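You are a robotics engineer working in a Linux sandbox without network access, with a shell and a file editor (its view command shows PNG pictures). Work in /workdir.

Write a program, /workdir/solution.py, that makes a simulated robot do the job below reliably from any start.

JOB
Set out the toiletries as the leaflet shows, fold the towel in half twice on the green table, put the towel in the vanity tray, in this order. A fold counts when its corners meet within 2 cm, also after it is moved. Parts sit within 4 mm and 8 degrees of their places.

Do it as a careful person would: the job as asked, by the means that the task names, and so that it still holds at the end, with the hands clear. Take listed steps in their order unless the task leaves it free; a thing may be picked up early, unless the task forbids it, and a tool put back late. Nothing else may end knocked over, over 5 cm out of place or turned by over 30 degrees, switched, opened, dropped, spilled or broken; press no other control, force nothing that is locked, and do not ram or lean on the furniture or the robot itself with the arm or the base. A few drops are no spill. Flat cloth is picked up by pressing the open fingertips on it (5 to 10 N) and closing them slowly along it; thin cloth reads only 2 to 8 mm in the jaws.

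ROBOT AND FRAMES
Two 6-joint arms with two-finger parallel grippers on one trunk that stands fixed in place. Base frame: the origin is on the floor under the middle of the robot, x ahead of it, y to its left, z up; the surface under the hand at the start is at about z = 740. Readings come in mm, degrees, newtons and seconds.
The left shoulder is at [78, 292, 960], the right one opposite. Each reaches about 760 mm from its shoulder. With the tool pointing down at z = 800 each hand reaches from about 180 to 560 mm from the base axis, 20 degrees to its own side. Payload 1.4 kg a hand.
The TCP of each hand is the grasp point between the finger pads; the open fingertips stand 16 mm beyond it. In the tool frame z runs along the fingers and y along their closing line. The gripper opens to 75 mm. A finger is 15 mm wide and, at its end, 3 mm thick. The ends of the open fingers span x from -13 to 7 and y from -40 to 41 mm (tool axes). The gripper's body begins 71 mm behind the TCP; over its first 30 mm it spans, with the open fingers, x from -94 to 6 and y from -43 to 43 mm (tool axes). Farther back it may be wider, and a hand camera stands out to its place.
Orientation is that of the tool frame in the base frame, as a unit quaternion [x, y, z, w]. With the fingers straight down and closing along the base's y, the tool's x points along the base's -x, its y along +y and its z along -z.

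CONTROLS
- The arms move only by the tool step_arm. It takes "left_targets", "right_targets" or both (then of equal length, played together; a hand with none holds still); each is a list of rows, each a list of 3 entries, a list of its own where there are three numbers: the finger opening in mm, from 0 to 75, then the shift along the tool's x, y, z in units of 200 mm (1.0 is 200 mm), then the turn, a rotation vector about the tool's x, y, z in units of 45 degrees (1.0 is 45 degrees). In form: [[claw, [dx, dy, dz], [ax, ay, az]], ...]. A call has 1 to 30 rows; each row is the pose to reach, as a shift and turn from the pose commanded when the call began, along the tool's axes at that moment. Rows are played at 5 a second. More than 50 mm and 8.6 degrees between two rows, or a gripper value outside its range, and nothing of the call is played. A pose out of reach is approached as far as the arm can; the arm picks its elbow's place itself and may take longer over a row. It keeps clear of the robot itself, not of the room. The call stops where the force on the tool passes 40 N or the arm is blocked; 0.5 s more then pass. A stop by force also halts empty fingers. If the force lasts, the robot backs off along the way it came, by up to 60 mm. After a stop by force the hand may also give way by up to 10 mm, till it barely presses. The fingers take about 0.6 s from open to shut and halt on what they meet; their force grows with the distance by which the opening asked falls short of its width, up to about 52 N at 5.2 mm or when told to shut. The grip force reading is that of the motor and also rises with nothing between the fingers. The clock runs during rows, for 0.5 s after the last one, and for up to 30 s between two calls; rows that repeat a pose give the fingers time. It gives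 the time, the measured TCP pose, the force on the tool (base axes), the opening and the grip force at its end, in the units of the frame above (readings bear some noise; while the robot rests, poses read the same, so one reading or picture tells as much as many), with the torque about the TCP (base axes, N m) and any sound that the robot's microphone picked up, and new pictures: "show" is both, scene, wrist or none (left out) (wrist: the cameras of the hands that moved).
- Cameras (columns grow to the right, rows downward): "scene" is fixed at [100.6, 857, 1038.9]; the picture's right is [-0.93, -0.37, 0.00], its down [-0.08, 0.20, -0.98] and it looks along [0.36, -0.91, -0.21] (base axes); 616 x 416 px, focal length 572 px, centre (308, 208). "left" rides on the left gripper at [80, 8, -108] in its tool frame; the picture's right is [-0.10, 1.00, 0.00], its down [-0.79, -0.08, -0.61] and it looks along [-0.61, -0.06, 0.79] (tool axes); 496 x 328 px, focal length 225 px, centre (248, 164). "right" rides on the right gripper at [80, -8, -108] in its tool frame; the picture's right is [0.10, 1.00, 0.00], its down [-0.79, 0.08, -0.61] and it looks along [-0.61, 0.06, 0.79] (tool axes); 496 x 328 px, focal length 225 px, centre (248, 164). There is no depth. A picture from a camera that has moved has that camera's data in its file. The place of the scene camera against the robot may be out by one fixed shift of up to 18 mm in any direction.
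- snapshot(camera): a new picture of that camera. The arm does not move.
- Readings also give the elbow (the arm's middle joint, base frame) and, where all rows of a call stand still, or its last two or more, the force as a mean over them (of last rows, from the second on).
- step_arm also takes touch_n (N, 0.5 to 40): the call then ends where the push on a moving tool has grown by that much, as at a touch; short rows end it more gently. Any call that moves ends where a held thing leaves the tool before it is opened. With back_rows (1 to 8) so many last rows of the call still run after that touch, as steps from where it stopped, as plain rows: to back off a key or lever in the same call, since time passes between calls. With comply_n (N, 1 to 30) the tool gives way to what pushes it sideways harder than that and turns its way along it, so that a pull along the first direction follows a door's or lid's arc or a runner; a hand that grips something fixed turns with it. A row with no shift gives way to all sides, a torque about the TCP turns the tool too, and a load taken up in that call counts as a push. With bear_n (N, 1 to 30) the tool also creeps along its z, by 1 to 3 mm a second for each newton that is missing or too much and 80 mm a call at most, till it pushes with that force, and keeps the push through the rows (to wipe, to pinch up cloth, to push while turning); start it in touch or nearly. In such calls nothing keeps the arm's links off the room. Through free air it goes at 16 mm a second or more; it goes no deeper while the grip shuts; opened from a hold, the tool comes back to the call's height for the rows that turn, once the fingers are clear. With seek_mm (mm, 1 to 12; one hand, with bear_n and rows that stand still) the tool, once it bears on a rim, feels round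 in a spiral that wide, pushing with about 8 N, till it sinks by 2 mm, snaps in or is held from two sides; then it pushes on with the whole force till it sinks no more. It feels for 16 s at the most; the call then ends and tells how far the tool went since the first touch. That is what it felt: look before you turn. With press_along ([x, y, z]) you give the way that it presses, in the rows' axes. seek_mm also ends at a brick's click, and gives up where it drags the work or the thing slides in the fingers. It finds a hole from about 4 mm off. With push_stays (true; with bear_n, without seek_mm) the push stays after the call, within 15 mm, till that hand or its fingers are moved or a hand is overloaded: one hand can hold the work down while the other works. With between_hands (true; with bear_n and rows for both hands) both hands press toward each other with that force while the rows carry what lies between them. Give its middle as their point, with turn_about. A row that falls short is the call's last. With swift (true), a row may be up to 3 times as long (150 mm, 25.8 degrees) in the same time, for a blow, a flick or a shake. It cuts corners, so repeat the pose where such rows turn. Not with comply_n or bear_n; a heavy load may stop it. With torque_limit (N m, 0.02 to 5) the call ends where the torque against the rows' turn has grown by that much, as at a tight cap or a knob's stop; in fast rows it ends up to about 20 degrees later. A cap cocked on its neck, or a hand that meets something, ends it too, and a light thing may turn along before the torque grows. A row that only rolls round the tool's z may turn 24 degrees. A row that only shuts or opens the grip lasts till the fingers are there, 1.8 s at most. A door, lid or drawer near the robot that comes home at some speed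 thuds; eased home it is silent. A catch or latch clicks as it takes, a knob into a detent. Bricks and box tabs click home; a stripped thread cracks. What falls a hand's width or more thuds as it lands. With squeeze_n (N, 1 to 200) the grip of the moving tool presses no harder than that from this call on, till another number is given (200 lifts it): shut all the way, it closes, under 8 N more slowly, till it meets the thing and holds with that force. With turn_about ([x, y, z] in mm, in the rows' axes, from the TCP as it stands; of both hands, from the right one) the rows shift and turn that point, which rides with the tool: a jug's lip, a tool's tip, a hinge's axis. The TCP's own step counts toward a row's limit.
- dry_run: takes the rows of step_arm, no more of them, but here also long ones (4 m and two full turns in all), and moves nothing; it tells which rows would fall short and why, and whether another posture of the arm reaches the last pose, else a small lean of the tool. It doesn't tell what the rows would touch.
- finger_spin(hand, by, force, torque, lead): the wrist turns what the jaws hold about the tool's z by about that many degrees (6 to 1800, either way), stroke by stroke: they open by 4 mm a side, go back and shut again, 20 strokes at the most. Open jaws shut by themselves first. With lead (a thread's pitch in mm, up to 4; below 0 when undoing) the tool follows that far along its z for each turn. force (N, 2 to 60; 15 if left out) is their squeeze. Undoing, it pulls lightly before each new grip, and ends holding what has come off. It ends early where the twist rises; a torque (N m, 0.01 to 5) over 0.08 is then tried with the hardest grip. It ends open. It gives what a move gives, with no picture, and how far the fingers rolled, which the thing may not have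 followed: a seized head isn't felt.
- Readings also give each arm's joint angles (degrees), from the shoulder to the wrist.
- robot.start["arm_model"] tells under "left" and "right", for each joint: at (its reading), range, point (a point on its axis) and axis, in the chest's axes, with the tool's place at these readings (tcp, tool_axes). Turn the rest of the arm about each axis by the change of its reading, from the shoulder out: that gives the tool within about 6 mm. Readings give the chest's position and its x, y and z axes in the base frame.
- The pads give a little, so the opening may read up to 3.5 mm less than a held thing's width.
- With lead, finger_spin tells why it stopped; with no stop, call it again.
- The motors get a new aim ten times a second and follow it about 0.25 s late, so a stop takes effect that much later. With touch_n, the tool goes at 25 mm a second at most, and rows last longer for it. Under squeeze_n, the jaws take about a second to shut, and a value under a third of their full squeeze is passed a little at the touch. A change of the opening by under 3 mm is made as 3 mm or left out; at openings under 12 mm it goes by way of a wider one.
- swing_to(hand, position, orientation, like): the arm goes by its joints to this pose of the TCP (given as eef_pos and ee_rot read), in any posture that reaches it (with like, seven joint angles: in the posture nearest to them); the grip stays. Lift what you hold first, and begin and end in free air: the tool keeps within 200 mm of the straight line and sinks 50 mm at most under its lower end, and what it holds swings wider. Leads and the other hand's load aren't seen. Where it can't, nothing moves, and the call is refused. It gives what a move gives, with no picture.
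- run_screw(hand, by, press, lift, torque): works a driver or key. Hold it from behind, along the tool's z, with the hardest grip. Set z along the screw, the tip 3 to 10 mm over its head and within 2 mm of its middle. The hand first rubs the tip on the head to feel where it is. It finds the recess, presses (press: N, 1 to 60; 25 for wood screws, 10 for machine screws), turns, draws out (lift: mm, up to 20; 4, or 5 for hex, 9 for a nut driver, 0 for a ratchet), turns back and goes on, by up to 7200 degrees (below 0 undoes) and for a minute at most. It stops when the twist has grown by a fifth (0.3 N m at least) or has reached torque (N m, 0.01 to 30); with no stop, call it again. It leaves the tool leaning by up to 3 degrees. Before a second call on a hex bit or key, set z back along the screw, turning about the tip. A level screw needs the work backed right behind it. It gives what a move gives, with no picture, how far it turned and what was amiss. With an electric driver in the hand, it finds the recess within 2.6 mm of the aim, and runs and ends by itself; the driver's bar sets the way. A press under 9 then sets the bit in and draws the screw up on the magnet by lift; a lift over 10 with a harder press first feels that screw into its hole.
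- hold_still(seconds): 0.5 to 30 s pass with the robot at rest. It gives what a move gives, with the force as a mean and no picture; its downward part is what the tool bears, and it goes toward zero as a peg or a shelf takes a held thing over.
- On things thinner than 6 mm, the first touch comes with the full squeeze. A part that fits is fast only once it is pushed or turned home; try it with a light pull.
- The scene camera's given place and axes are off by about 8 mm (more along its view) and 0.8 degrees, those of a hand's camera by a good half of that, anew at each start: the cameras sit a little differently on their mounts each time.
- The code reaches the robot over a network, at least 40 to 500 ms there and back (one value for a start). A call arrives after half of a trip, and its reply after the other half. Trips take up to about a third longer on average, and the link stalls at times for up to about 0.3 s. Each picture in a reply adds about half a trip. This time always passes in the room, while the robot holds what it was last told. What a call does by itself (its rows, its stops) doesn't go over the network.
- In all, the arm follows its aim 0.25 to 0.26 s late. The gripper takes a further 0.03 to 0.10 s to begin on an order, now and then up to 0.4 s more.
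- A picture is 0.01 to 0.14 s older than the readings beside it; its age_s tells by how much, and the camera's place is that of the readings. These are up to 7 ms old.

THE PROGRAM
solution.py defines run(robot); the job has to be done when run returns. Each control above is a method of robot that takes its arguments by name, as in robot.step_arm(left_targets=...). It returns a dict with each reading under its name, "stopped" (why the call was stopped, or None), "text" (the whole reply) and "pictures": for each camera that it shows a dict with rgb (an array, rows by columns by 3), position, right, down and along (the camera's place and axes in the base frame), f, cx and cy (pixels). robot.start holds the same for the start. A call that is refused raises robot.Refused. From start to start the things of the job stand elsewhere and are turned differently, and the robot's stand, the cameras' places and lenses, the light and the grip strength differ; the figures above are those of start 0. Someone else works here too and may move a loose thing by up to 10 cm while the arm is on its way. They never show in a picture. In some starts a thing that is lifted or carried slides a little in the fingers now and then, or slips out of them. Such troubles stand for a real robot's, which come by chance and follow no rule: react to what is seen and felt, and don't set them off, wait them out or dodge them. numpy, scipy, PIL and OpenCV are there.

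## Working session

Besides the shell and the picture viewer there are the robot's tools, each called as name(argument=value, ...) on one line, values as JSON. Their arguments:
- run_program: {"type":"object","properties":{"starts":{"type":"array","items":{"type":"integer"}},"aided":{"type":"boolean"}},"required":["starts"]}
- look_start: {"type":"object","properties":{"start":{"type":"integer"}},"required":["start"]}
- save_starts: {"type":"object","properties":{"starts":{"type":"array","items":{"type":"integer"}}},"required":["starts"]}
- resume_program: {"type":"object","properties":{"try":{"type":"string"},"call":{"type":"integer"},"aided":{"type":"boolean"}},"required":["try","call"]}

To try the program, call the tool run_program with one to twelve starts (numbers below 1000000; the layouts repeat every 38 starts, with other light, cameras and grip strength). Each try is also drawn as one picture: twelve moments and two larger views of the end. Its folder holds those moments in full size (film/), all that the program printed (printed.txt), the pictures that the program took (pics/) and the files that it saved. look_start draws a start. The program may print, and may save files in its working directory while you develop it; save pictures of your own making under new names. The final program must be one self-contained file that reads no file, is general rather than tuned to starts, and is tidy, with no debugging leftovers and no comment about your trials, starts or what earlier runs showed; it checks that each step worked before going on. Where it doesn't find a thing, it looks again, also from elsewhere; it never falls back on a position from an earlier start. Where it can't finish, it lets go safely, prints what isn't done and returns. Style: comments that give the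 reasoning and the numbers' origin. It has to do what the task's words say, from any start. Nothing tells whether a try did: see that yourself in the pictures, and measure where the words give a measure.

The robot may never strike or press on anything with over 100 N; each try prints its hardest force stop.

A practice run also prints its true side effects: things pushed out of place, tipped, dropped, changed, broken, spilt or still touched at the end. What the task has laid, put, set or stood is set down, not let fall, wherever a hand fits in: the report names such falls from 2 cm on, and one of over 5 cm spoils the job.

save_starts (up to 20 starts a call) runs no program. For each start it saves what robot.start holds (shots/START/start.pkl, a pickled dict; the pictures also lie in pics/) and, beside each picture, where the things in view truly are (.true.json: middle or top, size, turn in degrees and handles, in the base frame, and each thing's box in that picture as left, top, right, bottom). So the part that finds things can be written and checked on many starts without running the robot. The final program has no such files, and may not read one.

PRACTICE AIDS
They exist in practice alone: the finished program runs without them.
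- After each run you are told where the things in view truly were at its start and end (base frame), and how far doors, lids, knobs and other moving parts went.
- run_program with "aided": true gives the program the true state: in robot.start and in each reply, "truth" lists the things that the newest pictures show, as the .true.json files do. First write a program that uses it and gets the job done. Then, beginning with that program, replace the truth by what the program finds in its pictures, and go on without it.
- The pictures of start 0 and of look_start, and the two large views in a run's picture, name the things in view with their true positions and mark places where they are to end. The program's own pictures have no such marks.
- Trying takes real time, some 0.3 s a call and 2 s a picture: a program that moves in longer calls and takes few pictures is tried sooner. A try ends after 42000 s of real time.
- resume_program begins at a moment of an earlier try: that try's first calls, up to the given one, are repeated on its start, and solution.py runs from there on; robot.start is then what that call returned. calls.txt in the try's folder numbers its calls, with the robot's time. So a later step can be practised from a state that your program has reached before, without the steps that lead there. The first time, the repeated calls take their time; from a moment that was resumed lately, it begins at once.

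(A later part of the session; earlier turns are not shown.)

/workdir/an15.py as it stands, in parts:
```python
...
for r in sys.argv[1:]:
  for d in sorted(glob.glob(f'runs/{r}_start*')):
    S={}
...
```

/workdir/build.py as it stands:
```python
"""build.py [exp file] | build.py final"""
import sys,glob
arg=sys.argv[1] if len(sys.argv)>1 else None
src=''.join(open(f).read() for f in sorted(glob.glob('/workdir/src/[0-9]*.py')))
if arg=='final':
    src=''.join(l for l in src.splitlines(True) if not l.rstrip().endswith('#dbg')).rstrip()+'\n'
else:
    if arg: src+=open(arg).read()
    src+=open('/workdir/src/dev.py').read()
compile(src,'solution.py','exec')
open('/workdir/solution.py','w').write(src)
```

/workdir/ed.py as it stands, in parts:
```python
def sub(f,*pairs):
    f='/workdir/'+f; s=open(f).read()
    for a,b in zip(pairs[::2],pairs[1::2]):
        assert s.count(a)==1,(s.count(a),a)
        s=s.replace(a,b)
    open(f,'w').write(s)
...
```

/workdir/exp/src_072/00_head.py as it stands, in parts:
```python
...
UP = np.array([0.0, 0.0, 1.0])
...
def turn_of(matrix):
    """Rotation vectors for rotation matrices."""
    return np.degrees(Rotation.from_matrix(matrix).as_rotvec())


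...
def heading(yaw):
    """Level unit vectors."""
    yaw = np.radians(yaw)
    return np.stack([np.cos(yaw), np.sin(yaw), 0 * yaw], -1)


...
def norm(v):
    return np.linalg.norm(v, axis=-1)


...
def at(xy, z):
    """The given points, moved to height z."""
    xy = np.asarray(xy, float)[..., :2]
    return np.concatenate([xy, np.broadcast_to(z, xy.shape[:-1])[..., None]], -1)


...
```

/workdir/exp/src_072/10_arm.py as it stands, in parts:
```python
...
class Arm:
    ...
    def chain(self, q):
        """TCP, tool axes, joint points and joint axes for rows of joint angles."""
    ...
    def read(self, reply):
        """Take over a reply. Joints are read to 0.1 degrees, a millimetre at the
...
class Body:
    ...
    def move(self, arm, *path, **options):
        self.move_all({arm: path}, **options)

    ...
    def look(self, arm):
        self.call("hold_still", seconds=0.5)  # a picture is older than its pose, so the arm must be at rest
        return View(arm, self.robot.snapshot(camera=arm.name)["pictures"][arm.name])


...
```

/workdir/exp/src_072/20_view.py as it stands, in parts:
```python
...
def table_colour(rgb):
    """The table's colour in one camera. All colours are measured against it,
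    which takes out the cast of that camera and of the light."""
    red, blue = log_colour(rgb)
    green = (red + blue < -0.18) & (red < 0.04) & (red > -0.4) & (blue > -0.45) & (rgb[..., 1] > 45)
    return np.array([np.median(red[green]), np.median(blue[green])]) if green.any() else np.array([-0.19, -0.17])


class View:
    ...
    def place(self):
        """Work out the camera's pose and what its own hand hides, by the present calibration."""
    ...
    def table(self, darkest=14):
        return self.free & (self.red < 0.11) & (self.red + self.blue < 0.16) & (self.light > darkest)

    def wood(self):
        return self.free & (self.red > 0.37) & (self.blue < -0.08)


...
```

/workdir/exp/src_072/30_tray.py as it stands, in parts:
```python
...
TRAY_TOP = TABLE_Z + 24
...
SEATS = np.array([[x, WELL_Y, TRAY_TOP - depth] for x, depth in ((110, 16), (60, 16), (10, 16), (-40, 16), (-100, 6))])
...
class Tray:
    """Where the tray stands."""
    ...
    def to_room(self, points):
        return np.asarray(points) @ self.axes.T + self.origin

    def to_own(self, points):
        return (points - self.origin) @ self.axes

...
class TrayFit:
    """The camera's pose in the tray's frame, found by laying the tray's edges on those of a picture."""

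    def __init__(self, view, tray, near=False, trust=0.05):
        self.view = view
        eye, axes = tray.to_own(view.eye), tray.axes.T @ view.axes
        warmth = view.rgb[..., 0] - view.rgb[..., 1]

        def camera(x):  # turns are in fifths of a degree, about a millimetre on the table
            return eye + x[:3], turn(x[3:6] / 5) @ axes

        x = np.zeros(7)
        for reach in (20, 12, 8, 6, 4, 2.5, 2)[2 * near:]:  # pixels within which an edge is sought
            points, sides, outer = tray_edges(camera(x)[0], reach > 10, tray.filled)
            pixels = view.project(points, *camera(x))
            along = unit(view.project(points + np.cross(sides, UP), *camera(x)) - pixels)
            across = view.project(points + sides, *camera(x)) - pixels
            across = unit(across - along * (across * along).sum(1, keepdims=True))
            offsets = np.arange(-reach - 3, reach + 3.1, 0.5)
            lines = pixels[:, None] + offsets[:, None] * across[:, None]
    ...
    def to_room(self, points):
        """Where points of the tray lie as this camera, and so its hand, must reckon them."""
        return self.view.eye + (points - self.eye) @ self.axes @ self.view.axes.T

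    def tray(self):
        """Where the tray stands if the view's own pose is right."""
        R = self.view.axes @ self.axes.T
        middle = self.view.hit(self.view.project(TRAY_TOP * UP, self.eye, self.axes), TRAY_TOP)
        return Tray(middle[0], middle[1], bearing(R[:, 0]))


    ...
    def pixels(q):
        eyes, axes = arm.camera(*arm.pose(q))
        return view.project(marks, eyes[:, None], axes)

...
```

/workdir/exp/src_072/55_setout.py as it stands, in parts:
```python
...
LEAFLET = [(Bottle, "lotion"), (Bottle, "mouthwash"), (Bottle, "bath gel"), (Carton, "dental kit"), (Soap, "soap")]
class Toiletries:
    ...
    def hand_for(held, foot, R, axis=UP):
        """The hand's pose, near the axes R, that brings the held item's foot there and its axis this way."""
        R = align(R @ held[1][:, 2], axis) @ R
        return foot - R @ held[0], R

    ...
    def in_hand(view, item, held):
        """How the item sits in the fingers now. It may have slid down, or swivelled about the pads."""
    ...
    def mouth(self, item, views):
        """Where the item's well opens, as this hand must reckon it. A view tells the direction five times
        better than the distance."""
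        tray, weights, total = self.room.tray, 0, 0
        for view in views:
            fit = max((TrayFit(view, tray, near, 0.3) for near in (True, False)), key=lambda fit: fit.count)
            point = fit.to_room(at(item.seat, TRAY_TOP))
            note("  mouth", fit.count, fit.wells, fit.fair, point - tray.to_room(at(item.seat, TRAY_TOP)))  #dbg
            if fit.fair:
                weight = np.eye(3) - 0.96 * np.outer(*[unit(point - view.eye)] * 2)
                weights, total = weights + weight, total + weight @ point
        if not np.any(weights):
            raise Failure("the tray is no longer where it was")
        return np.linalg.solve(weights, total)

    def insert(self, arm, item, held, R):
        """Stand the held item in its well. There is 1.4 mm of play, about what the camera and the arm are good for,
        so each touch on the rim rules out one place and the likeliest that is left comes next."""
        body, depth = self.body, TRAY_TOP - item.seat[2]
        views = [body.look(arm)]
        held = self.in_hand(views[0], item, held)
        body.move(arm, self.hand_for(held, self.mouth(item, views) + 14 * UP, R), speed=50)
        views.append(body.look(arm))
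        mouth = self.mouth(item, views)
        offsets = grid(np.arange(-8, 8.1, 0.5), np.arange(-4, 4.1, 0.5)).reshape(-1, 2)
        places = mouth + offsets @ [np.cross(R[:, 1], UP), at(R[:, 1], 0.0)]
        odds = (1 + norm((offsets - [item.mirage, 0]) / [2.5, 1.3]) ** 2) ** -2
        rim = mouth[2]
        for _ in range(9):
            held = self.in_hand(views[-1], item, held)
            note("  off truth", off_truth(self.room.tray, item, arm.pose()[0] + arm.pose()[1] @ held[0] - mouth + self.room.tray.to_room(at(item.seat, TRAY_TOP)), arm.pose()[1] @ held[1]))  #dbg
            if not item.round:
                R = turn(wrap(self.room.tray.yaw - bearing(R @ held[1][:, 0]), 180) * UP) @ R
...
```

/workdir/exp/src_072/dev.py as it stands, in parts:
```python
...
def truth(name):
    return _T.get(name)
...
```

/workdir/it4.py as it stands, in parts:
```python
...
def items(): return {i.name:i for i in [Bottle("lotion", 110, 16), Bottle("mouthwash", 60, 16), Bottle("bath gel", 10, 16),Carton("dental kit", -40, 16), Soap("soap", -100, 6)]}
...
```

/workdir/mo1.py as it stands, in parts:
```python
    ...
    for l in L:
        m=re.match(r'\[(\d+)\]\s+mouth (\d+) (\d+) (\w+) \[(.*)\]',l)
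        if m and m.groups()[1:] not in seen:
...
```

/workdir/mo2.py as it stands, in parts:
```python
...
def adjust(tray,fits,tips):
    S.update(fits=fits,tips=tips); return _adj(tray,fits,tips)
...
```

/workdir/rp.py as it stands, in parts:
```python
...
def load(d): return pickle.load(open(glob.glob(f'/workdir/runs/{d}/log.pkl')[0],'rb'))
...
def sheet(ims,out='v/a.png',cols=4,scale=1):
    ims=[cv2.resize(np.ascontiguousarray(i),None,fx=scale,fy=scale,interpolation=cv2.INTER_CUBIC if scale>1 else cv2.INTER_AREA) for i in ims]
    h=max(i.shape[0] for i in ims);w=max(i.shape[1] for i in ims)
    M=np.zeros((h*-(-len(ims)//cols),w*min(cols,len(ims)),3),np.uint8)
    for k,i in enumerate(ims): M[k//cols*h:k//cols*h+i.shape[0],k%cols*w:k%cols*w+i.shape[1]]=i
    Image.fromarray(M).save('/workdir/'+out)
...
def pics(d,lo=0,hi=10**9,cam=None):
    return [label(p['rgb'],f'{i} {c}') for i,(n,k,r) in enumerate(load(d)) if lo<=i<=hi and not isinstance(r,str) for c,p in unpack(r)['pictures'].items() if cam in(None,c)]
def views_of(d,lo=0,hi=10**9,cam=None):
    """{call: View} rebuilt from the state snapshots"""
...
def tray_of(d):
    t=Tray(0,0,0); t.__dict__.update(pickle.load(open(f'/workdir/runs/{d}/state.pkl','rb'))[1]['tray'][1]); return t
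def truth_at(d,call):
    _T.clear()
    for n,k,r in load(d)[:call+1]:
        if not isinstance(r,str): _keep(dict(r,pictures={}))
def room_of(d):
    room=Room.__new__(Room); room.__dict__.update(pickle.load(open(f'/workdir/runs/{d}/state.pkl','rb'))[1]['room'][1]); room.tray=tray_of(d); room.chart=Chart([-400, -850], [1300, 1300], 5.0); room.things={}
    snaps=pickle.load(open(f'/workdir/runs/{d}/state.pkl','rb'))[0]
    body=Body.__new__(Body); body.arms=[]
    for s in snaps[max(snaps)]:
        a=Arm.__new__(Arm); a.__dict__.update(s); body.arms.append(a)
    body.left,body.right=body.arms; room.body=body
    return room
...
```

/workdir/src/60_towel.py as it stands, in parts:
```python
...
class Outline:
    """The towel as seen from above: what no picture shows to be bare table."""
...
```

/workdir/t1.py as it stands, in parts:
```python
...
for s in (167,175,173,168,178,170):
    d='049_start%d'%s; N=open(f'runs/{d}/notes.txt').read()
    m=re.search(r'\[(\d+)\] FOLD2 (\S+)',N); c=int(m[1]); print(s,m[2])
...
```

View /workdir/v/a.png

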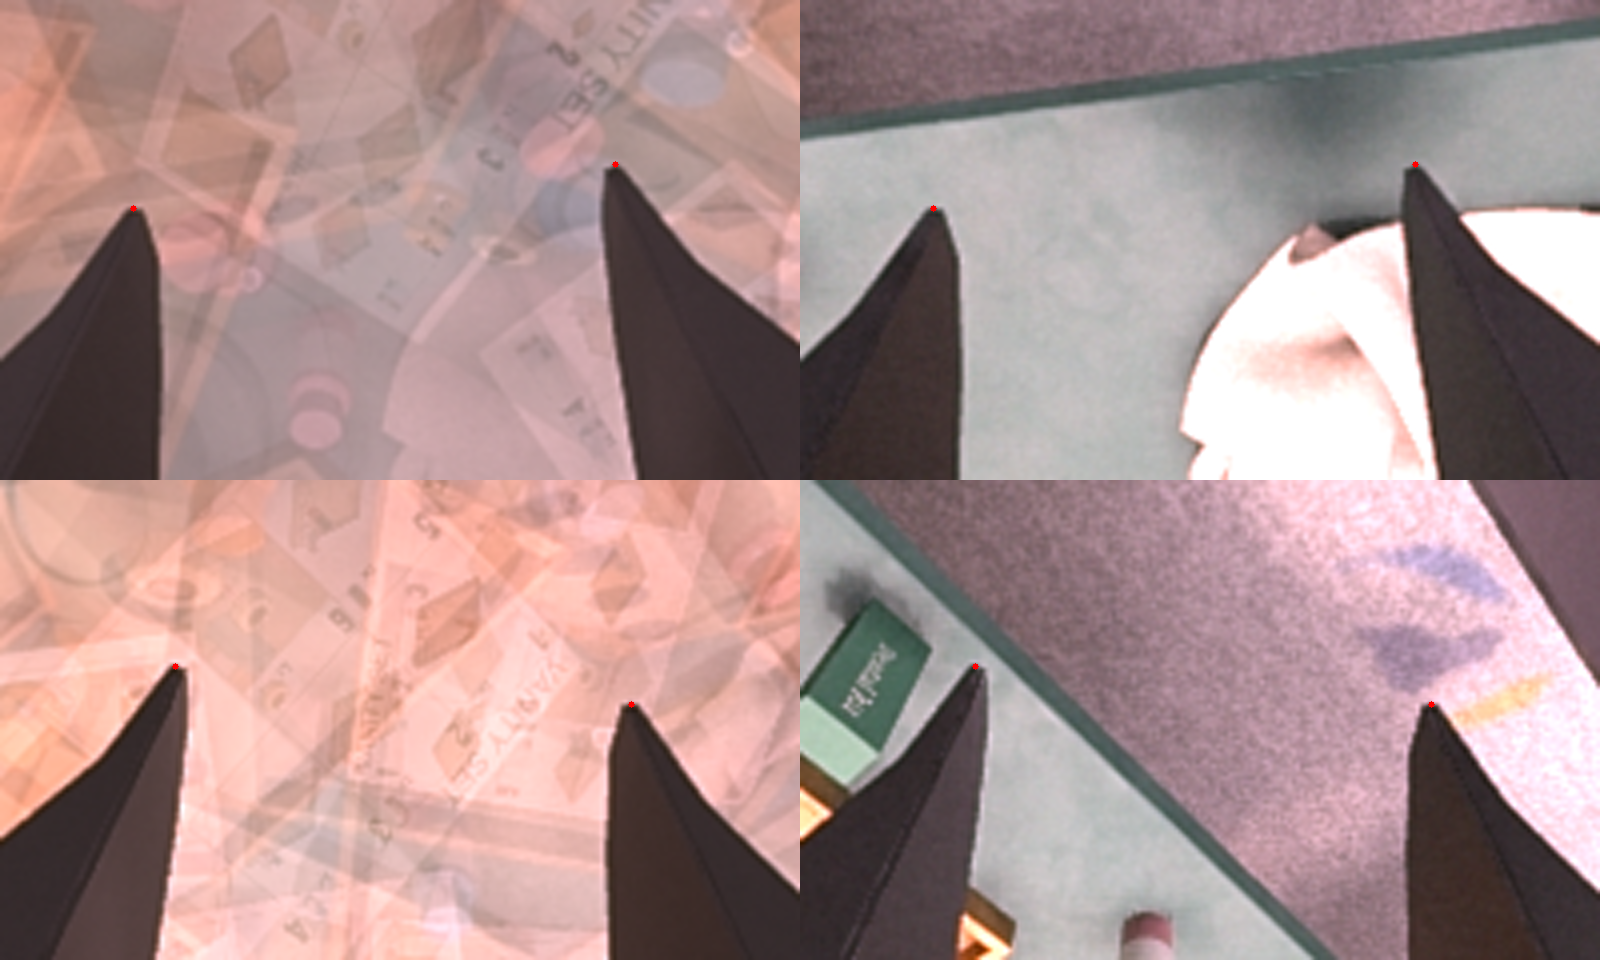

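```bash
cd /workdir && cat > mo3.py <<'E'
from rp import *
d=sys.argv[1]
V=views_of(d,int(sys.argv[2]),int(sys.argv[3]),'right'); tray=tray_of(d); tray.filled=[]
L=load(d)
for i,v in V.items():
    fs=[TrayFit(v,Tray(*(tray.origin[:2]+s),tray.yaw),False,0.05) for s in [(0,0),(15,0),(-15,0),(0,15),(0,-15)]]
    f=max(fs,key=lambda f:f.count)
    if f.count<50: continue
    print(i,v.q.round(1),[int(g.count) for g in fs],f.wells,'eye',f.eye-tray.to_own(v.eye),'turn',turn_of(f.axes@(tray.axes.T@v.axes).T), L[i][2].get('chest position'))
print(tray.origin,tray.yaw)
for i in (0,60,75,91,99,150):
    truth_at(d,i); print(i,truth('vanity tray_top')['top'],truth('vanity tray_top')['yaw'])
E
python3 mo3.py 073_start1065 0 160; sed -n 175,321p src/10_arm.py
```

```text
12 [45.   2.7 97.7 79.7 89.7  0.2] [136, 136, 136, 136, 136] 73 eye [-1.68  6.81 -2.62] turn [-0.61 -0.26 -0.41] None
15 [ 36.   -3.9  46.9  73.5 120.8 -80.3] [129, 129, 129, 127, 129] 71 eye [0.7  8.64 6.46] turn [-0.75  0.35  0.43] None
18 [ 21.1  44.2  64.8  37.4 114.9 -71.8] [145, 145, 145, 145, 145] 59 eye [ 0.59 -0.3  -0.09] turn [0.   0.06 0.1 ] None
21 [ 29.   11.5 111.   51.  109.4 -68.5] [159, 160, 159, 159, 159] 76 eye [-0.59  0.54  0.39] turn [-0.2   0.12 -0.28] None
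24 [  1.3  35.2  76.5  62.3  56.1 -31.2] [127, 127, 127, 140, 128] 77 eye [ 0.77 -0.    2.29] turn [-0.24 -0.07  0.02] None
27 [ 23.   50.3  49.   65.6 102.3  20.9] [149, 149, 149, 149, 149] 35 eye [ 1.34 -0.3   0.21] turn [ 0.08  0.08 -0.1 ] None
30 [ 18.5  -1.3 105.7  21.   59.9  50.3] [162, 162, 162, 161, 162] 61 eye [0.3  1.31 0.45] turn [-0.34  0.13  0.24] None
33 [ 31.9   1.6 118.1  37.8 123.6  66.1] [208, 208, 208, 208, 208] 75 eye [-0.68  0.63 -0.35] turn [-0.06 -0.14  0.07] None
65 [ 48.1  24.6 111.5  -3.6  95.6   5.3] [70, 70, 70, 72, 70] 0 eye [-8.25 -7.86  8.69] turn [-0.57  0.68  0.72] None
69 [ 47.1  39.6 105.  -12.   94.4   4.7] [60, 60, 60, 60, 60] 0 eye [-10.82  -7.4    4.64] turn [-0.88  0.51  0.75] None
75 [ 7.4 71.4 31.9 29.6 96.2  6.1] [70, 70, 20, 47, 71] 16 eye [-7.41  8.19 -5.99] turn [0.24 0.43 1.34] None
78 [ 6.1 74.6 28.2 29.1 95.1  4.9] [47, 50, 8, 38, 73] 19 eye [-9.21 10.34 -8.32] turn [0.51 0.37 1.98] None
91 [ 7.3 66.7 36.8 28.  97.2  5.6] [69, 69, 18, 54, 68] 16 eye [-5.04  6.88 -7.81] turn [-0.19 -0.29  0.36] None
96 [  3.8  37.5  60.   68.6  73.2 -10.7] [126, 126, 126, 126, 126] 76 eye [ 1.18 -1.08  1.1 ] turn [ 0.08  0.11 -0.03] None
99 [ 28.9  39.7  56.9  69.9 108.7  14.7] [197, 197, 197, 197, 197] 76 eye [ 0.07  1.31 -0.08] turn [-0.11 -0.01 -0.09] None
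112 [-3.4 52.3 46.9 49.9 71.1 -7.9] [144, 144, 144, 144, 144] 60 eye [ 0.08 -2.31  1.27] turn [ 0.37  0.07 -0.04] None
115 [ 18.1  55.8  41.3  53.2 111.3  11.5] [144, 144, 144, 144, 144] 53 eye [-0.2  -1.94  0.27] turn [0.41 0.17 0.37] None
118 [ 0.9 47.8 52.6 55.2 71.8 -8.8] [145, 145, 145, 145, 145] 68 eye [ 0.46 -1.58  0.47] turn [0.13 0.12 0.02] None
121 [ 23.5  49.6  49.7  56.6 110.6  12.8] [177, 177, 177, 177, 177] 67 eye [ 1.44 -2.32  0.56] turn [0.34 0.21 0.24] None
124 [-11.5  38.8  60.4  79.2  83.5  -4.1] [167, 167, 166, 167, 167] 70 eye [-0.47 -2.28  1.36] turn [ 0.29 -0.34 -0.17] None
127 [  7.6  43.   55.3  82.4 105.2  15.2] [127, 128, 128, 129, 136] 50 eye [-0.5  -0.06  1.31] turn [ 0.48 -0.49 -0.31] None
130 [ 16.1  42.8  54.1  81.8  76.1 -10.7] [155, 155, 155, 155, 155] 69 eye [ 0.47  2.2  -0.9 ] turn [-0.37 -0.17 -0.55] None
133 [ 41.1  44.6  52.3  83.5 105.2  14.8] [183, 183, 184, 184, 183] 75 eye [ 0.3   4.39 -1.91] turn [-0.27 -0.11 -0.41] None
[ 606.41 -125.41    0.  ] -0.1761196422995789
0 [620.0, -91.0, 746.0] -90.0
60 [620.0, -91.0, 746.0] -90.0
75 [620.0, -91.0, 746.0] -90.0
91 [620.0, -91.0, 746.0] -90.0
99 [620.0, -91.0, 746.0] -90.0
150 [620.0, -91.0, 746.0] -90.0
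                      orientation=Rotation.from_matrix(R).as_quat().tolist(), like=like.tolist())
        except self.robot.Refused as refusal:  #dbg
            note("anchor refused", refusal)  #dbg
        except self.robot.Refused:
            pass  # the reading is then the best guess

    @staticmethod
    def chain_pose(arm):
        p, R = arm.chain(arm.q)[:2]
        return p[0], R[0]

    def play(self, tracks, **options):
        """Send rows of commanded joint angles and openings, {arm: (angles, gaps)}."""
        tracks, before = split_long_rows(tracks), {arm: arm.gap for arm in tracks}
        while all(len(gaps) for _, gaps in tracks.values()):
            rows, count = {}, 30
            for arm, (angles, gaps) in tracks.items():
                p, R = arm.chain(np.r_[[arm.command], angles[:count]])[:2]
                shifts, turns = (p[1:] - p[0]) @ R[0] / 200, turn_of(R[0].T @ R[1:]) / 45
                rows[arm] = [[float(np.clip(gap, 0, OPEN)), shift.tolist(), turned.tolist()]
                             for gap, shift, turned in zip(gaps, shifts, turns)]
                # Far from the call's first pose, a small turn is a long step of the rotation vector.
                count = min([len(turns), *np.flatnonzero(norm(np.diff(turns, axis=0)) > 8.4 / 45) + 1])
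            reply = self.call("step_arm", **{arm.name + "_targets": rows[arm][:count] for arm in rows}, **options)
            for arm, (angles, gaps) in tracks.items():
                arm.command, arm.gap = angles[count - 1], rows[arm][count - 1][0]
                tracks[arm] = angles[count:], gaps[count:]
            if reply["stopped"]:
                note("STOPPED", reply["stopped"])  #dbg
                for arm in tracks:
                    self.anchor(arm)
                    if before[arm] > 0:  # the fingers have halted too
                        arm.gap = arm.opening
                raise (Slipped if "left the tool" in reply["stopped"] else Failure)(reply["stopped"])
            for arm in tracks:
                if arm.name + " hand out of reach" in reply["text"]:
                    short = norm(arm.pose(arm.command)[0] - arm.pose()[0])
                    self.anchor(arm)
                    if short > 15:
                        raise Failure("the %s arm did not get to its goal" % arm.name)

    def track(self, tracks, press=0.0, way=-UP, **options):
        """Lead the joints along rows of angles, commanding each ahead by its drag and by what it takes to press (N)."""
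        commands = {}
        for arm, (angles, gaps) in tracks.items():
            lead, leads = np.clip(arm.command - arm.q, -DRAG, DRAG), []
            for q in angles:
                lead = np.clip(lead + 12 * (q - arm.q), -DRAG, DRAG)
                leads.append(lead)
                arm.follow(q)
            commands[arm] = (angles + leads + press * arm.lean(angles, way), gaps)
        self.play(commands, **options)

    def move_all(self, paths, speed=150.0, **options):
        """Move hands together in straight lines through {arm: [(p, R) or (p, R, gap), ...]}."""
        knots, spans = {}, 1e-3
        for arm, path in paths.items():
            p, R = (np.array([now] + [knot[i] for knot in path]) for i, now in enumerate(arm.pose()))
            gaps = [arm.gap]
            for knot in path:
                gaps.append(knot[2] if len(knot) > 2 else gaps[-1])
            turns = turn_of(R[1:] @ R[:-1].transpose(0, 2, 1))
            knots[arm] = p, R, turns, gaps
            spans = np.maximum(spans, np.maximum(norm(np.diff(p, axis=0)) / speed, norm(turns) / 30))
        share = timing(spans)
        leg = np.minimum(share.astype(int), len(spans) - 1)
        part = (share - leg)[:, None]
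        tracks = {}
        for arm, (p, R, turns, gaps) in knots.items():
            angles = arm.solve(p[leg] + part * (p[leg + 1] - p[leg]), turn(part * turns[leg]) @ R[leg], arm.q)[0]
            if norm(arm.pose(angles)[0] - p[leg] - part * (p[leg + 1] - p[leg])).max() > 2: note("unreached rows", arm.name, norm(arm.pose(angles)[0] - p[leg] - part * (p[leg + 1] - p[leg])).max(), p[-1])  #dbg
            tracks[arm] = angles, np.interp(share, np.arange(len(gaps)), gaps)
        self.track(tracks, **options)

    def move(self, arm, *path, **options):
        self.move_all({arm: path}, **options)

    def swing(self, goals, speed=190.0):
        """Move by the joints to {arm: angles}, or through rows of them. That stays in reach all the way."""
        stops, spans = {arm: np.vstack([arm.q, q]) for arm, q in goals.items()}, 1e-3
        for arm, q in stops.items():
            p, R = arm.pose(between(q, np.linspace(0, len(q) - 1, 10 * len(q) - 9)))
            steps = np.maximum(norm(np.diff(p, axis=0)) / speed, norm(turn_of(R[1:] @ R[:-1].transpose(0, 2, 1))) / 32)
            spans = np.maximum(spans, 10 * steps.reshape(-1, 10).max(1))
        self.track({arm: (between(q, timing(spans)), arm.gap) for arm, q in stops.items()})

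    def nudge(self, arm, tip, goal):
        """A small step of a point of the tool toward a goal. Any joint that turns back sticks and then jumps, so
        only the shoulder and the wrist are used: on the way down they keep their direction."""
        (p, R), J, fine = arm.pose(), arm.jacobian(arm.q)[0], [1, 3, 4]
        step, lead = np.zeros(6), arm.command - arm.q
        step[fine] = np.linalg.solve((J[:3] + np.radians(np.cross(J[3:].T, R @ tip)).T)[:, fine], goal - p - R @ tip)
        pull = np.sign(step) * np.clip(np.sign(step) * lead, 0.7 * DRAG, 1.3 * DRAG)
        lead = np.where(np.abs(step) > 0.09, step + pull, np.clip(lead, -0.5 * DRAG, 0.5 * DRAG))
        self.play({arm: ((arm.q + lead)[None], arm.gap)})
        p, R = arm.pose()
        return p + R @ tip

    def lower(self, arm, tip, goal):
        """Let a point of the tool down to a goal, in steps so short that the soft arm presses with 3 N at most.
        Returns where the point has got to."""
        step = np.clip(2.5 * arm.give(), 4, 9)
        halts, point = 0, arm.pose()[0] + arm.pose()[1] @ tip
        while halts < 2 and point[2] > goal[2] + 0.5:
            before, point = point, self.nudge(arm, tip, at(goal, max(point[2] - step, goal[2] - 2.5)))
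            halts += point[2] > before[2] - 1.2
            note("    lower", point - goal)  #dbg
        return point

    def grip(self, arm, gap, rows=1, press=0.0, **options):
        """Work the fingers, over that many rows, with the arm at rest or first made to press down (N)."""
        gaps = np.r_[[arm.gap] * (2 if press else 0), np.linspace(arm.gap, gap, rows + 1)[1:]]
        leans = np.outer(np.linspace(0.7, 1, len(gaps)), press * arm.lean(arm.q))
        self.play({arm: (arm.command + leans, gaps)}, **options)

    def lift_hands(self):
        for arm in self.arms:
            p, R = arm.pose()
            if p[2] < TABLE_Z + 90:
                with suppress(Failure):  # then it has risen as far as it can
                    self.move(arm, (at(p, TABLE_Z + 130), R), speed=100)

    def look(self, arm):
        self.call("hold_still", seconds=0.5)  # a picture is older than its pose, so the arm must be at rest
        return View(arm, self.robot.snapshot(camera=arm.name)["pictures"][arm.name])


def split_long_rows(tracks):
    """Put in rows wherever a step would come near the limit of 50 mm and 8.6 degrees."""
    rows, parts = {}, 1
    for arm, (angles, gaps) in tracks.items():
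        rows[arm] = np.c_[np.r_[[arm.command], angles], np.r_[arm.gap, np.broadcast_to(gaps, len(angles))]]
        p, R = arm.chain(rows[arm][:, :6])[:2]
        sizes = np.maximum(norm(np.diff(p, axis=0)) / 48, norm(turn_of(R[1:] @ R[:-1].transpose(0, 2, 1))) / 7.6)
        parts = np.maximum(parts, np.ceil(sizes).astype(int))
    for arm, r in rows.items():
        rows[arm] = np.concatenate([np.linspace(a, b, n + 1)[1:] for a, b, n in zip(r, r[1:], parts)])
    return {arm: (r[:, :6], r[:, 6]) for arm, r in rows.items()}


def timing(spans):
    """How far along legs of these durations (s) each row is, easing in and out over two rows."""
    ends = np.r_[0, np.cumsum(spans)]
    steps = np.convolve(np.ones(int(np.ceil(5 * ends[-1]))), [1, 2, 1])
    return np.interp(np.cumsum(steps) / steps.sum() * ends[-1], ends, np.arange(len(ends)))
```

```bash
cd /workdir && cat > mo4.py <<'E'
from rp import *
d=sys.argv[1]
V=views_of(d,int(sys.argv[2]),int(sys.argv[3]),'right'); L=load(d)
for i,v in V.items():
    r=L[i-1][2]; a=v.arm
    q=np.array(r['right_joint angles'])[a.joints]; p,R=a.chain(q)[:2]
    print(i,q,(v.q-q),'tcp',r['right_eef_pos']-p[0],'rot',turn_of(Rotation.from_quat(r['right_ee_rot']).as_matrix()@R[0].T),r['right_wrist_force'],r['chest position'])
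E
python3 mo4.py 073_start1065 10 100;echo;  python3 mo3.py 073_start1062 60 100 | head -8
```

```text
12 [45.2  2.7 97.7 79.8 89.7  0.2] [-0.15 -0.   -0.01 -0.06  0.04 -0.02] tcp [0.12 0.25 0.13] rot [ 0.05 -0.04  0.05] [-1.0, -0.7, 0.1] [0.0, 0.1, 960.0]
15 [ 35.9  -3.9  46.9  73.6 120.6 -80.3] [ 0.07  0.01  0.03 -0.09  0.18 -0.03] tcp [-0.02 -0.31  0.26] rot [ 0.04 -0.06 -0.05] [-0.9, 1.3, -1.8] [0.0, 0.1, 960.0]
18 [ 21.   44.1  64.8  37.4 114.7 -71.8] [ 0.09  0.06 -0.02  0.02  0.17  0.03] tcp [-0.14 -0.32 -0.29] rot [-0.01 -0.07 -0.12] [-3.7, -2.2, -0.9] [0.0, 0.1, 960.0]
21 [ 29.1  11.5 111.   51.  109.3 -68.5] [-0.08  0.02 -0.03 -0.03  0.08  0.03] tcp [0.26 0.12 0.04] rot [ 0.01 -0.1   0.05] [3.1, 1.4, -0.3] [0.0, 0.1, 960.0]
24 [  1.2  35.2  76.5  62.4  56.1 -31.1] [ 0.14  0.04  0.01 -0.05 -0.04 -0.06] tcp [-0.2   0.25 -0.57] rot [-0.05 -0.08  0.11] [-4.2, 0.6, -1.0] [0.0, 0.1, 960.0]
27 [ 23.   50.3  48.9  65.7 102.2  20.9] [-0.03 -0.03  0.07 -0.06  0.14  0.  ] tcp [ 0.1  -0.    0.18] rot [-0.02 -0.03  0.01] [-5.8, -3.3, -1.0] [0.0, 0.1, 960.0]
30 [ 18.3  -1.3 105.6  21.   59.8  50.3] [ 0.16  0.03  0.07 -0.02  0.1  -0.  ] tcp [-0.11  0.27 -0.63] rot [-0.02  0.16  0.01] [2.4, 1.1, 0.5] [0.0, 0.1, 960.0]
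33 [ 32.    1.6 118.1  37.7 123.5  66.1] [-0.09  0.    0.01  0.11  0.12  0.02] tcp [-0.37 -0.21 -0.15] rot [-0.02  0.06 -0.08] [0.5, -0.5, 0.7] [0.0, 0.1, 960.0]
65 [ 48.2  24.6 111.5  -3.7  95.6   5.3] [-0.12 -0.01  0.04  0.05 -0.03 -0.04] tcp [-0.06 -0.25 -0.47] rot [-0.07  0.    0.01] [-0.4, -0.2, 1.9] [0.0, 0.1, 960.0]
69 [ 47.   39.5 105.  -12.   94.3   4.7] [0.06 0.09 0.   0.04 0.14 0.01] tcp [-0.59 -0.08 -0.55] rot [-0.02  0.16  0.05] [-0.7, -0.1, 0.8] [0.0, 0.1, 960.0]
75 [ 7.3 71.3 32.  29.6 96.2  6.2] [ 0.11  0.07 -0.06  0.01  0.   -0.06] tcp [-0.01 -0.5  -0.34] rot [-0.06  0.04 -0.03] [-1.4, -0.7, -0.3] [0.0, 0.1, 960.0]
78 [ 6.  74.5 28.4 29.1 95.   4.9] [ 0.14  0.1  -0.15  0.04  0.09 -0.03] tcp [0.12 0.26 0.25] rot [0.01 0.05 0.02] [5.4, 0.8, 0.2] [0.0, 0.1, 960.0]
91 [ 7.4 66.6 36.9 28.  97.3  5.7] [-0.12  0.11 -0.15 -0.02 -0.08 -0.07] tcp [ 0.16  0.1  -0.07] rot [-0.04 -0.01  0.08] [-0.3, 0.1, -2.1] [0.0, 0.1, 960.0]
96 [  3.7  37.5  60.   68.6  73.2 -10.7] [ 0.13  0.03 -0.02 -0.   -0.02 -0.03] tcp [-0.24  0.2  -0.2 ] rot [0.05 0.05 0.08] [0.9, 1.4, -0.3] [0.0, 0.1, 960.0]
99 [ 29.   39.6  57.   69.9 108.8  14.8] [-0.14  0.09 -0.14  0.   -0.08 -0.05] tcp [ 0.08  0.3  -0.07] rot [ 0.03 -0.1   0.04] [-2.8, -2.6, -1.5] [0.0, 0.1, 960.0]

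75 [ 7.2 68.5 44.6 15.6 95.4  2.5] [60, 60, 60, 43, 59] 16 eye [ 2.2   2.   -3.89] turn [ 0.1  -0.52  0.18] None
78 [ 7.  68.5 48.  11.7 95.4  2.2] [62, 62, 61, 39, 61] 19 eye [ 1.91  0.41 -2.85] turn [ 0.49 -0.44  1.06] None
96 [ 40.2  15.  125.5  -2.   96.2   5.1] [129, 129, 129, 129, 129] 24 eye [ 1.36 -0.7  -2.87] turn [-0.06 -0.32  0.  ] None
[ 622.24 -127.62    0.  ] -0.05022903558463547
0 [620.0, -91.0, 746.0] -90.0
60 [620.0, -91.0, 746.0] -90.0
75 [620.0, -91.0, 746.0] -90.0
91 [620.0, -91.0, 746.0] -90.0
```

```bash
cd /workdir && cat > mo5.py <<'E'
from rp import *
d=sys.argv[1]
V=views_of(d,10,135,'right'); tray=tray_of(d); tray.filled=[]
arm=list(V.values())[-1].arm
fits=[]
for i,v in V.items():
    f=max([TrayFit(v,Tray(*(tray.origin[:2]+s),tray.yaw),False,0.05) for s in [(0,0),(0,-15)]],key=lambda f:f.count)
    if f.count>=50: f.i=i; fits.append(f)
for f in fits: f.view.arm=arm
def report(tray):
    print(arm.errors,tray.origin,tray.yaw)
    for f in fits:
        f.view.place()
        m=np.r_[tray.to_own(f.view.eye)-f.eye,5*turn_of(tray.axes.T@f.view.axes@f.axes.T)]
        w=np.linalg.inv(np.linalg.cholesky(f.spread+0.16*np.eye(6)))
        print('  ',f.i,m,'chi %.1f'%norm(w@m),np.sqrt(np.diag(f.spread))[:3])
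report(tray)
tips={arm:np.array([[193.35,136],[307.39,145.5]])}
t=adjust(tray,fits,tips); report(t)
E
python3 mo5.py 073_start1065
```

```text
[ -0.03  -0.24   0.67   2.45  -0.7   -0.73  -1.71  -1.72   0.48   0.35   0.3   -0.06   9.07  -0.83 -10.47] [ 606.41 -125.41    0.  ] -0.1761196422995789
   12 [ 1.68 -6.81  2.62  3.03  1.31  2.05] chi 6.5 [0.53 1.5  1.85]
   15 [-0.7  -8.64 -6.46  3.73 -1.73 -2.16] chi 6.5 [2.06 3.14 2.1 ]
   18 [-0.59  0.3   0.09 -0.02 -0.29 -0.48] chi 1.3 [0.92 0.45 0.34]
   21 [ 0.49 -0.48 -0.34  0.93 -0.64  1.38] chi 3.5 [0.35 0.51 0.73]
   24 [-1.    0.62 -2.89  1.32 -0.   -0.64] chi 5.1 [0.33 0.42 0.68]
   27 [-1.34  0.3  -0.21 -0.4  -0.41  0.52] chi 3.2 [0.26 0.6  0.24]
   30 [-0.3  -1.31 -0.45  1.69 -0.64 -1.19] chi 4.4 [0.42 1.13 0.75]
   33 [ 0.68 -0.63  0.35  0.32  0.72 -0.36] chi 2.5 [0.24 0.56 0.35]
   65 [ 7.92  7.21 -8.41  3.58 -3.22 -3.48] chi 10.0 [1.3  1.57 1.63]
   69 [10.82  7.4  -4.64  4.39 -2.57 -3.73] chi 13.5 [0.9  0.82 0.6 ]
   75 [ 7.41 -8.19  5.99 -1.19 -2.16 -6.72] chi 34.2 [0.45 0.62 0.71]
   78 [  9.21 -10.34   8.32  -2.55  -1.87  -9.91] chi 45.5 [0.25 0.43 0.48]
   91 [ 5.04 -6.88  7.81  0.93  1.47 -1.79] chi 23.5 [0.61 1.6  1.1 ]
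   96 [-1.18  1.08 -1.1  -0.38 -0.55  0.16] chi 3.2 [0.53 0.61 1.38]
   99 [-0.07 -1.31  0.08  0.53  0.05  0.47] chi 1.6 [0.32 0.84 0.4 ]
   112 [-0.08  2.31 -1.27 -1.87 -0.35  0.22] chi 7.1 [0.39 0.34 0.64]
   115 [ 0.2   1.94 -0.27 -2.03 -0.87 -1.83] chi 5.1 [0.41 0.63 0.43]
   118 [-0.46  1.58 -0.47 -0.63 -0.58 -0.09] chi 3.6 [0.39 0.41 0.62]
   121 [-1.44  2.32 -0.56 -1.68 -1.07 -1.18] chi 4.3 [0.37 0.6  0.25]
   124 [ 0.47  2.28 -1.36 -1.46  1.72  0.87] chi 8.1 [0.52 0.44 0.78]
   127 [ 0.5   0.06 -1.31 -2.4   2.47  1.56] chi 9.5 [0.4  0.68 0.76]
   130 [-0.47 -2.2   0.9   1.84  0.87  2.74] chi 6.8 [0.35 0.79 0.62]
   133 [-0.2  -4.38  1.96  1.4   0.6   1.98] chi 6.0 [0.34 0.87 0.69]
[ -0.     0.26   0.83   1.91  -0.74  -0.8   -0.     0.     3.88   0.22   0.16   0.1   10.02  -1.12 -11.47] [ 608.42 -123.      0.  ] -0.16493789338248133
   12 [ 2.57 -6.74  4.32  3.68  1.86  1.67] chi 7.7 [0.53 1.5  1.85]
   15 [ 2.28 -7.23 -3.56  4.04 -0.41 -1.54] chi 5.4 [2.06 3.14 2.1 ]
   18 [-0.09 -0.41  0.1   0.78  0.92 -0.33] chi 2.4 [0.92 0.45 0.34]
   21 [ 1.47 -1.    1.1   1.5   0.63  1.03] chi 4.6 [0.35 0.51 0.73]
   24 [-0.77 -1.1  -3.24  2.45  0.67 -0.97] chi 7.6 [0.33 0.42 0.68]
   27 [-1.67 -0.03 -0.52  0.29 -0.47  0.51] chi 3.8 [0.26 0.6  0.24]
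   30 [-0.15 -1.83  0.06  2.37 -0.41 -1.54] chi 6.0 [0.42 1.13 0.75]
   33 [-0.22 -0.1   1.13  0.35  0.32 -0.2 ] chi 2.3 [0.24 0.56 0.35]
   65 [ 6.85  5.55 -8.35  4.24 -2.71 -3.08] chi 8.6 [1.3  1.57 1.63]
   69 [ 9.31  5.26 -4.82  5.05 -2.06 -3.34] chi 11.3 [0.9  0.82 0.6 ]
   75 [ 6.   -9.02  4.37 -0.37 -2.21 -6.33] chi 32.4 [0.45 0.62 0.71]
   78 [  7.71 -11.19   6.63  -1.72  -1.92  -9.51] chi 43.2 [0.25 0.43 0.48]
   91 [ 3.8  -7.67  6.2   1.74  1.4  -1.35] chi 21.3 [0.61 1.6  1.1 ]
   96 [-0.63 -0.22 -1.23  0.67 -0.27 -0.11] chi 1.6 [0.53 0.61 1.38]
   99 [-0.   -1.41  0.13  1.28  0.13  0.54] chi 2.1 [0.32 0.84 0.4 ]
   112 [-0.33  0.98 -2.25 -0.75 -0.22  0.24] chi 5.2 [0.39 0.34 0.64]
   115 [-0.34  1.55 -1.09 -1.29 -0.91 -1.51] chi 4.5 [0.41 0.63 0.43]
   118 [-0.52  0.25 -1.18  0.48 -0.36 -0.18] chi 2.2 [0.39 0.41 0.62]
   121 [-1.86  1.97 -1.08 -0.93 -1.05 -0.94] chi 4.5 [0.37 0.6  0.25]
   124 [ 0.88  0.99 -1.11 -0.56  1.58  0.45] chi 5.3 [0.52 0.44 0.78]
   127 [ 0.86 -0.26 -1.02 -1.71  2.27  1.42] chi 7.9 [0.4  0.68 0.76]
   130 [ 0.3  -3.23  0.92  2.73  1.31  2.26] chi 7.0 [0.35 0.79 0.62]
   133 [-0.09 -4.36  2.21  2.09  0.81  1.83] chi 5.8 [0.34 0.87 0.69]
```

```bash
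cd /workdir && python3 - <<'E'
from ed import *
sub('src/30_tray.py',
'''by laying the tray's edges on those of a picture."""

    def __init__(self, view, tray, near=False, trust=0.05):''',
'''by laying the tray's edges on those of a picture.
    The search begins `aside` from the view's own pose, and each mm off that pose costs `trust` pixels."""

    def __init__(self, view, tray, near=False, trust=0.05, aside=(0, 0)):''',
'x = np.zeros(7)','x = np.r_[aside, np.zeros(5)]')
sub('src/55_setout.py',
'''            fit = max((TrayFit(view, tray, near, 0.3) for near in (True, False)), key=lambda fit: fit.count)
''',
'''            # An outstretched arm may be 15 mm off, and from so close that is more than one search covers.
            fits = [TrayFit(view, tray, near, 0.3) for near in (True, False)]
            fits += [TrayFit(view, tray, False, 0.3, 16 * heading(yaw)[:2]) for yaw in range(0, 360, 60)]
            fit = max(fits, key=lambda fit: fit.count * (1.2 if fit in fits[:2] else 1.0))
''')
E
cat > mo6.py <<'E'
from rp import *
import re,time
from multiprocessing import Pool
def one(d):
    out=[]
    L=open(f'runs/{d}/notes.txt').read().splitlines(); calls={}; name=None; names=[n for _,n in LEAFLET]
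    for l in L:
        m=re.match(r'\[(\d+)\] plan (.*?) (left|right)',l)
        if m: name=m[2]
        if 'SETOUT' in l: break
        m=re.match(r'\[(\d+)\]\s+mouth',l)
        if m: calls[int(m[1])]=names.index(name)
    V=views_of(d,min(calls),max(calls)); tray=tray_of(d)
    for i,k in calls.items():
        if i not in V: continue
        tray.filled=list(SEATS[:k]); v=V[i]; t=time.time()
        fits=[TrayFit(v,tray,near,0.3) for near in (True,False)]+[TrayFit(v,tray,False,0.3,16*heading(y)[:2]) for y in range(0,360,60)]
        c=np.array([f.count for f in fits]); b=(c*np.r_[1.2,1.2,np.ones(6)]).argmax()
        P=[f.to_room(at(SEATS[k],TRAY_TOP))-tray.to_room(at(SEATS[k],TRAY_TOP)) for f in fits]
        out.append((d,i,k,c,b,P[c[:2].argmax()],P[b],time.time()-t))
    return out
ds=[d[5:] for r in ('069','070','071','072','073') for d in sorted(glob.glob(f'runs/{r}_start*'))]
R=sum(Pool(6).map(one,ds),[])
print(len(R),np.mean([r[-1] for r in R]))
for r in R:
    if r[4]>1: print(*r[:-1])
E
nproc; time python3 mo6.py
```

```text
2
554 0.5246076712969838
073_start1065 78 0 [12 44 12 69 69 44 43 12] 3 [ 6.26  2.34 10.76] [  9.83 -15.92   9.46]
real	1m1.750s
user	1m56.578s
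sys	0m3.169s
```

```bash
cd /workdir && python3 - <<'E'
from ed import *
sub('src/55_setout.py',
'''        held = self.in_hand(views[0], item, held)
        body.move(arm, self.hand_for(held, self.mouth(item, views) + 14 * UP, R), speed=50)
        views.append(body.look(arm))
        mouth = self.mouth(item, views)
''',
'''        held, mouth = self.in_hand(views[0], item, held), self.mouth(item, views)
        for _ in range(3):  # close in until two views agree
            body.move(arm, self.hand_for(held, mouth + 14 * UP, R), speed=50)
            views.append(body.look(arm))
            before, mouth = mouth, self.mouth(item, views[-1:])
            if norm(mouth - before) < 4:
                break
        mouth = self.mouth(item, views[-2:])
''')
E
python3 build.py; source nf.sh; f 073_start1062 379 418 200 | grep -v "led \|shot" | tail -22; echo;  f 073_start1069 374 406 200 | grep -v "led \|shot"; python3 - <<'E'
from rp import *
ims=[cv2.imread(f)[...,::-1] for f in ['runs/073_start1062/shot0417.png','runs/073_start1069/shot0406.png']]
ims+=pics('073_start1062',405,408,'scene')[-1:]+pics('073_start1069',396,399,'scene')[-1:]
ims+=pics('073_start1062',408,417,'left')[:1]+pics('073_start1069',399,406,'left')[:1]
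sheet(ims,cols=2)
E
```

```text
[379] misses [[ 3.74 11.25] [ 1.73  2.58]] plain [383.4 395.9] 1 tired 1
[379] stroke [ 2.   1.6  0.   0.   0.   0.  40. ] lack 5.16
[379] SPREAD [[408.8 518.5 745.5] [419.1 123.7 745.5]]
[387]   corner left [405.1 517.9 742.8] -42.30 [0.85 1.  ]
[387]   corner right [419.7 118.1 742.8] 47.70 [0.83 0.94]
[387] hover [[262,246,8],[283,-147,4],[4,-157,3],[-11,240,3]]   D []
[390]   pinch left [ 3.91 -2.02  2.16] gap 2.30 [-5.3 -1.9  7.2] pitch 0 felt -3.25
[390]   pinch right [2.53 0.69 4.46] gap 3.10 [-4.2 -2.1  4.6] pitch 40 felt 6.06
[392] pinched [[259,247,8],[270,-149,4],[26,-152,2],[12,236,16]] tips [[14,222,6],[25,-131,8]] D []
[392]   run-up 90
[396] hanging [[-106,184,50],[-80,-199,61],[-92,-197,301],[-97,192,322]] tips [[-93,175,315],[-90,-178,312]] D [12, 12]
[402]   corner left [413.8 453.2 742.8] -41.20 [0.9 1. ]
[402]   corner right [440.8  60.1 742.8] 52.60 [0.66 0.72]
[403] coming back [[-1,175,3],[27,-217,3],[58,-198,69],[55,191,84]] tips [[56,176,77],[58,-176,80]] D [58, 36]
[404] down [[-2,175,3],[31,-217,3],[39,-196,11],[12,181,27]] tips [[14,167,17],[36,-173,20]] D [15, 22]
[407] FOLD1 [[-3,175,3],[33,-219,3],[33,-202,10],[-4,181,12]]   D [6, 17]
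[417]   widths [141.9 131.7]
[417] strip [[-3,175,3],[33,-219,3],[33,-202,10],[-4,181,12]]   D [6, 17]
[417] FAILED 1 the first fold is askew
[417] site [417.6 272.6 740. ] 0 [-205.  400.  740.] 77.52 77.52

[374]   widths [146.2 143.4]
[374] strip [[0,195,7],[1,-196,3],[0,-180,10],[1,202,14]]   D [7, 16]
[377]   corner left [373.3 426.4 742.8] -46.20 [0.78 1.  ]
[377]   inset 2 [ 6. -0.  0.] True
[380]   corner left [380.2  27.6 742.8] 43.80 [0.85 1.  ]
[380]   inset 2 [ 2.5 17.   0. ] True
[388]   pinch left [6.81 3.33 0.73] gap 4.50 [ 2.  -4.   5.5] pitch 0 felt 1.21
[389] pinched [[0,195,7],[15,-189,3],[3,-178,25],[1,202,14]] tips [[43,-160,8]] D [7, 16]
[393] over [[0,195,7],[18,121,73],[-5,156,91],[1,202,14]] tips [[41,152,73]] D [76, 39, 7, 42, 46]
[395] down [[0,196,7],[15,-50,21],[0,-5,41],[1,6,7]] tips [[43,174,29]] D [58]
[398] FOLD2 [[0,196,3],[-4,10,23],[-7,17,12],[0,6,6]]   D [18]
[406] packet [-119.1  512.5  740. ] 90.00 [201.2 157.8]
[406] FAILED 2 the second fold is askew
[406] site [381.1 222.9 740. ] 0 [-195.  400.  740.] 25.22 25.22
```

View /workdir/v/a.png

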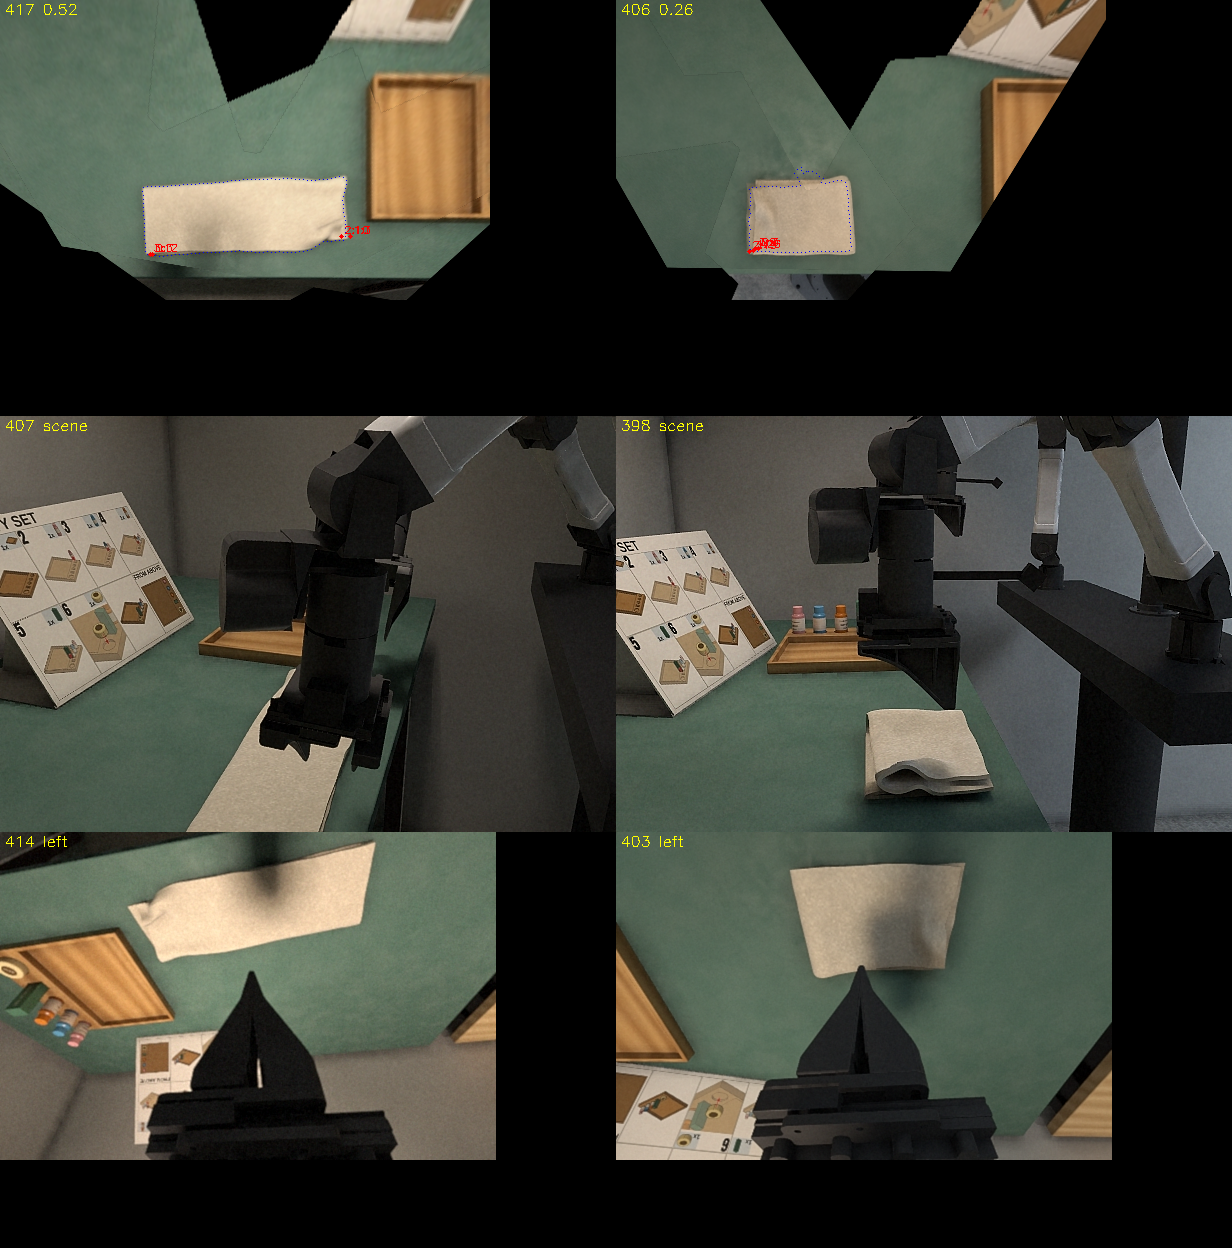

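```bash
cd /workdir && python3 - <<'E'
from rp import *
d='073_start1069'
V=views_of(d,399,406,'left'); room=room_of(d)
ims=[]
for i,v in V.items():
    im=v.raw.copy(); m=v.free&~v.table(4)&~v.wood(); im[m]=im[m]*[1,0.4,0.4]
    ims+=[v.raw,im]
    print(i,v.arm.white,table_colour(v.raw))
o=Outline(room,list(V.values()),room.tray.to_room([-119,512,740]),True)
ims+=[np.repeat((o.votes*255).astype(np.uint8)[::-1,::-1,None],3,2)]
sheet(ims,cols=2,scale=1.3)
E
```

```text
403 [-0.2  -0.17] [-0.19 -0.17]
406 [-0.2  -0.17] [-0.18 -0.17]
```

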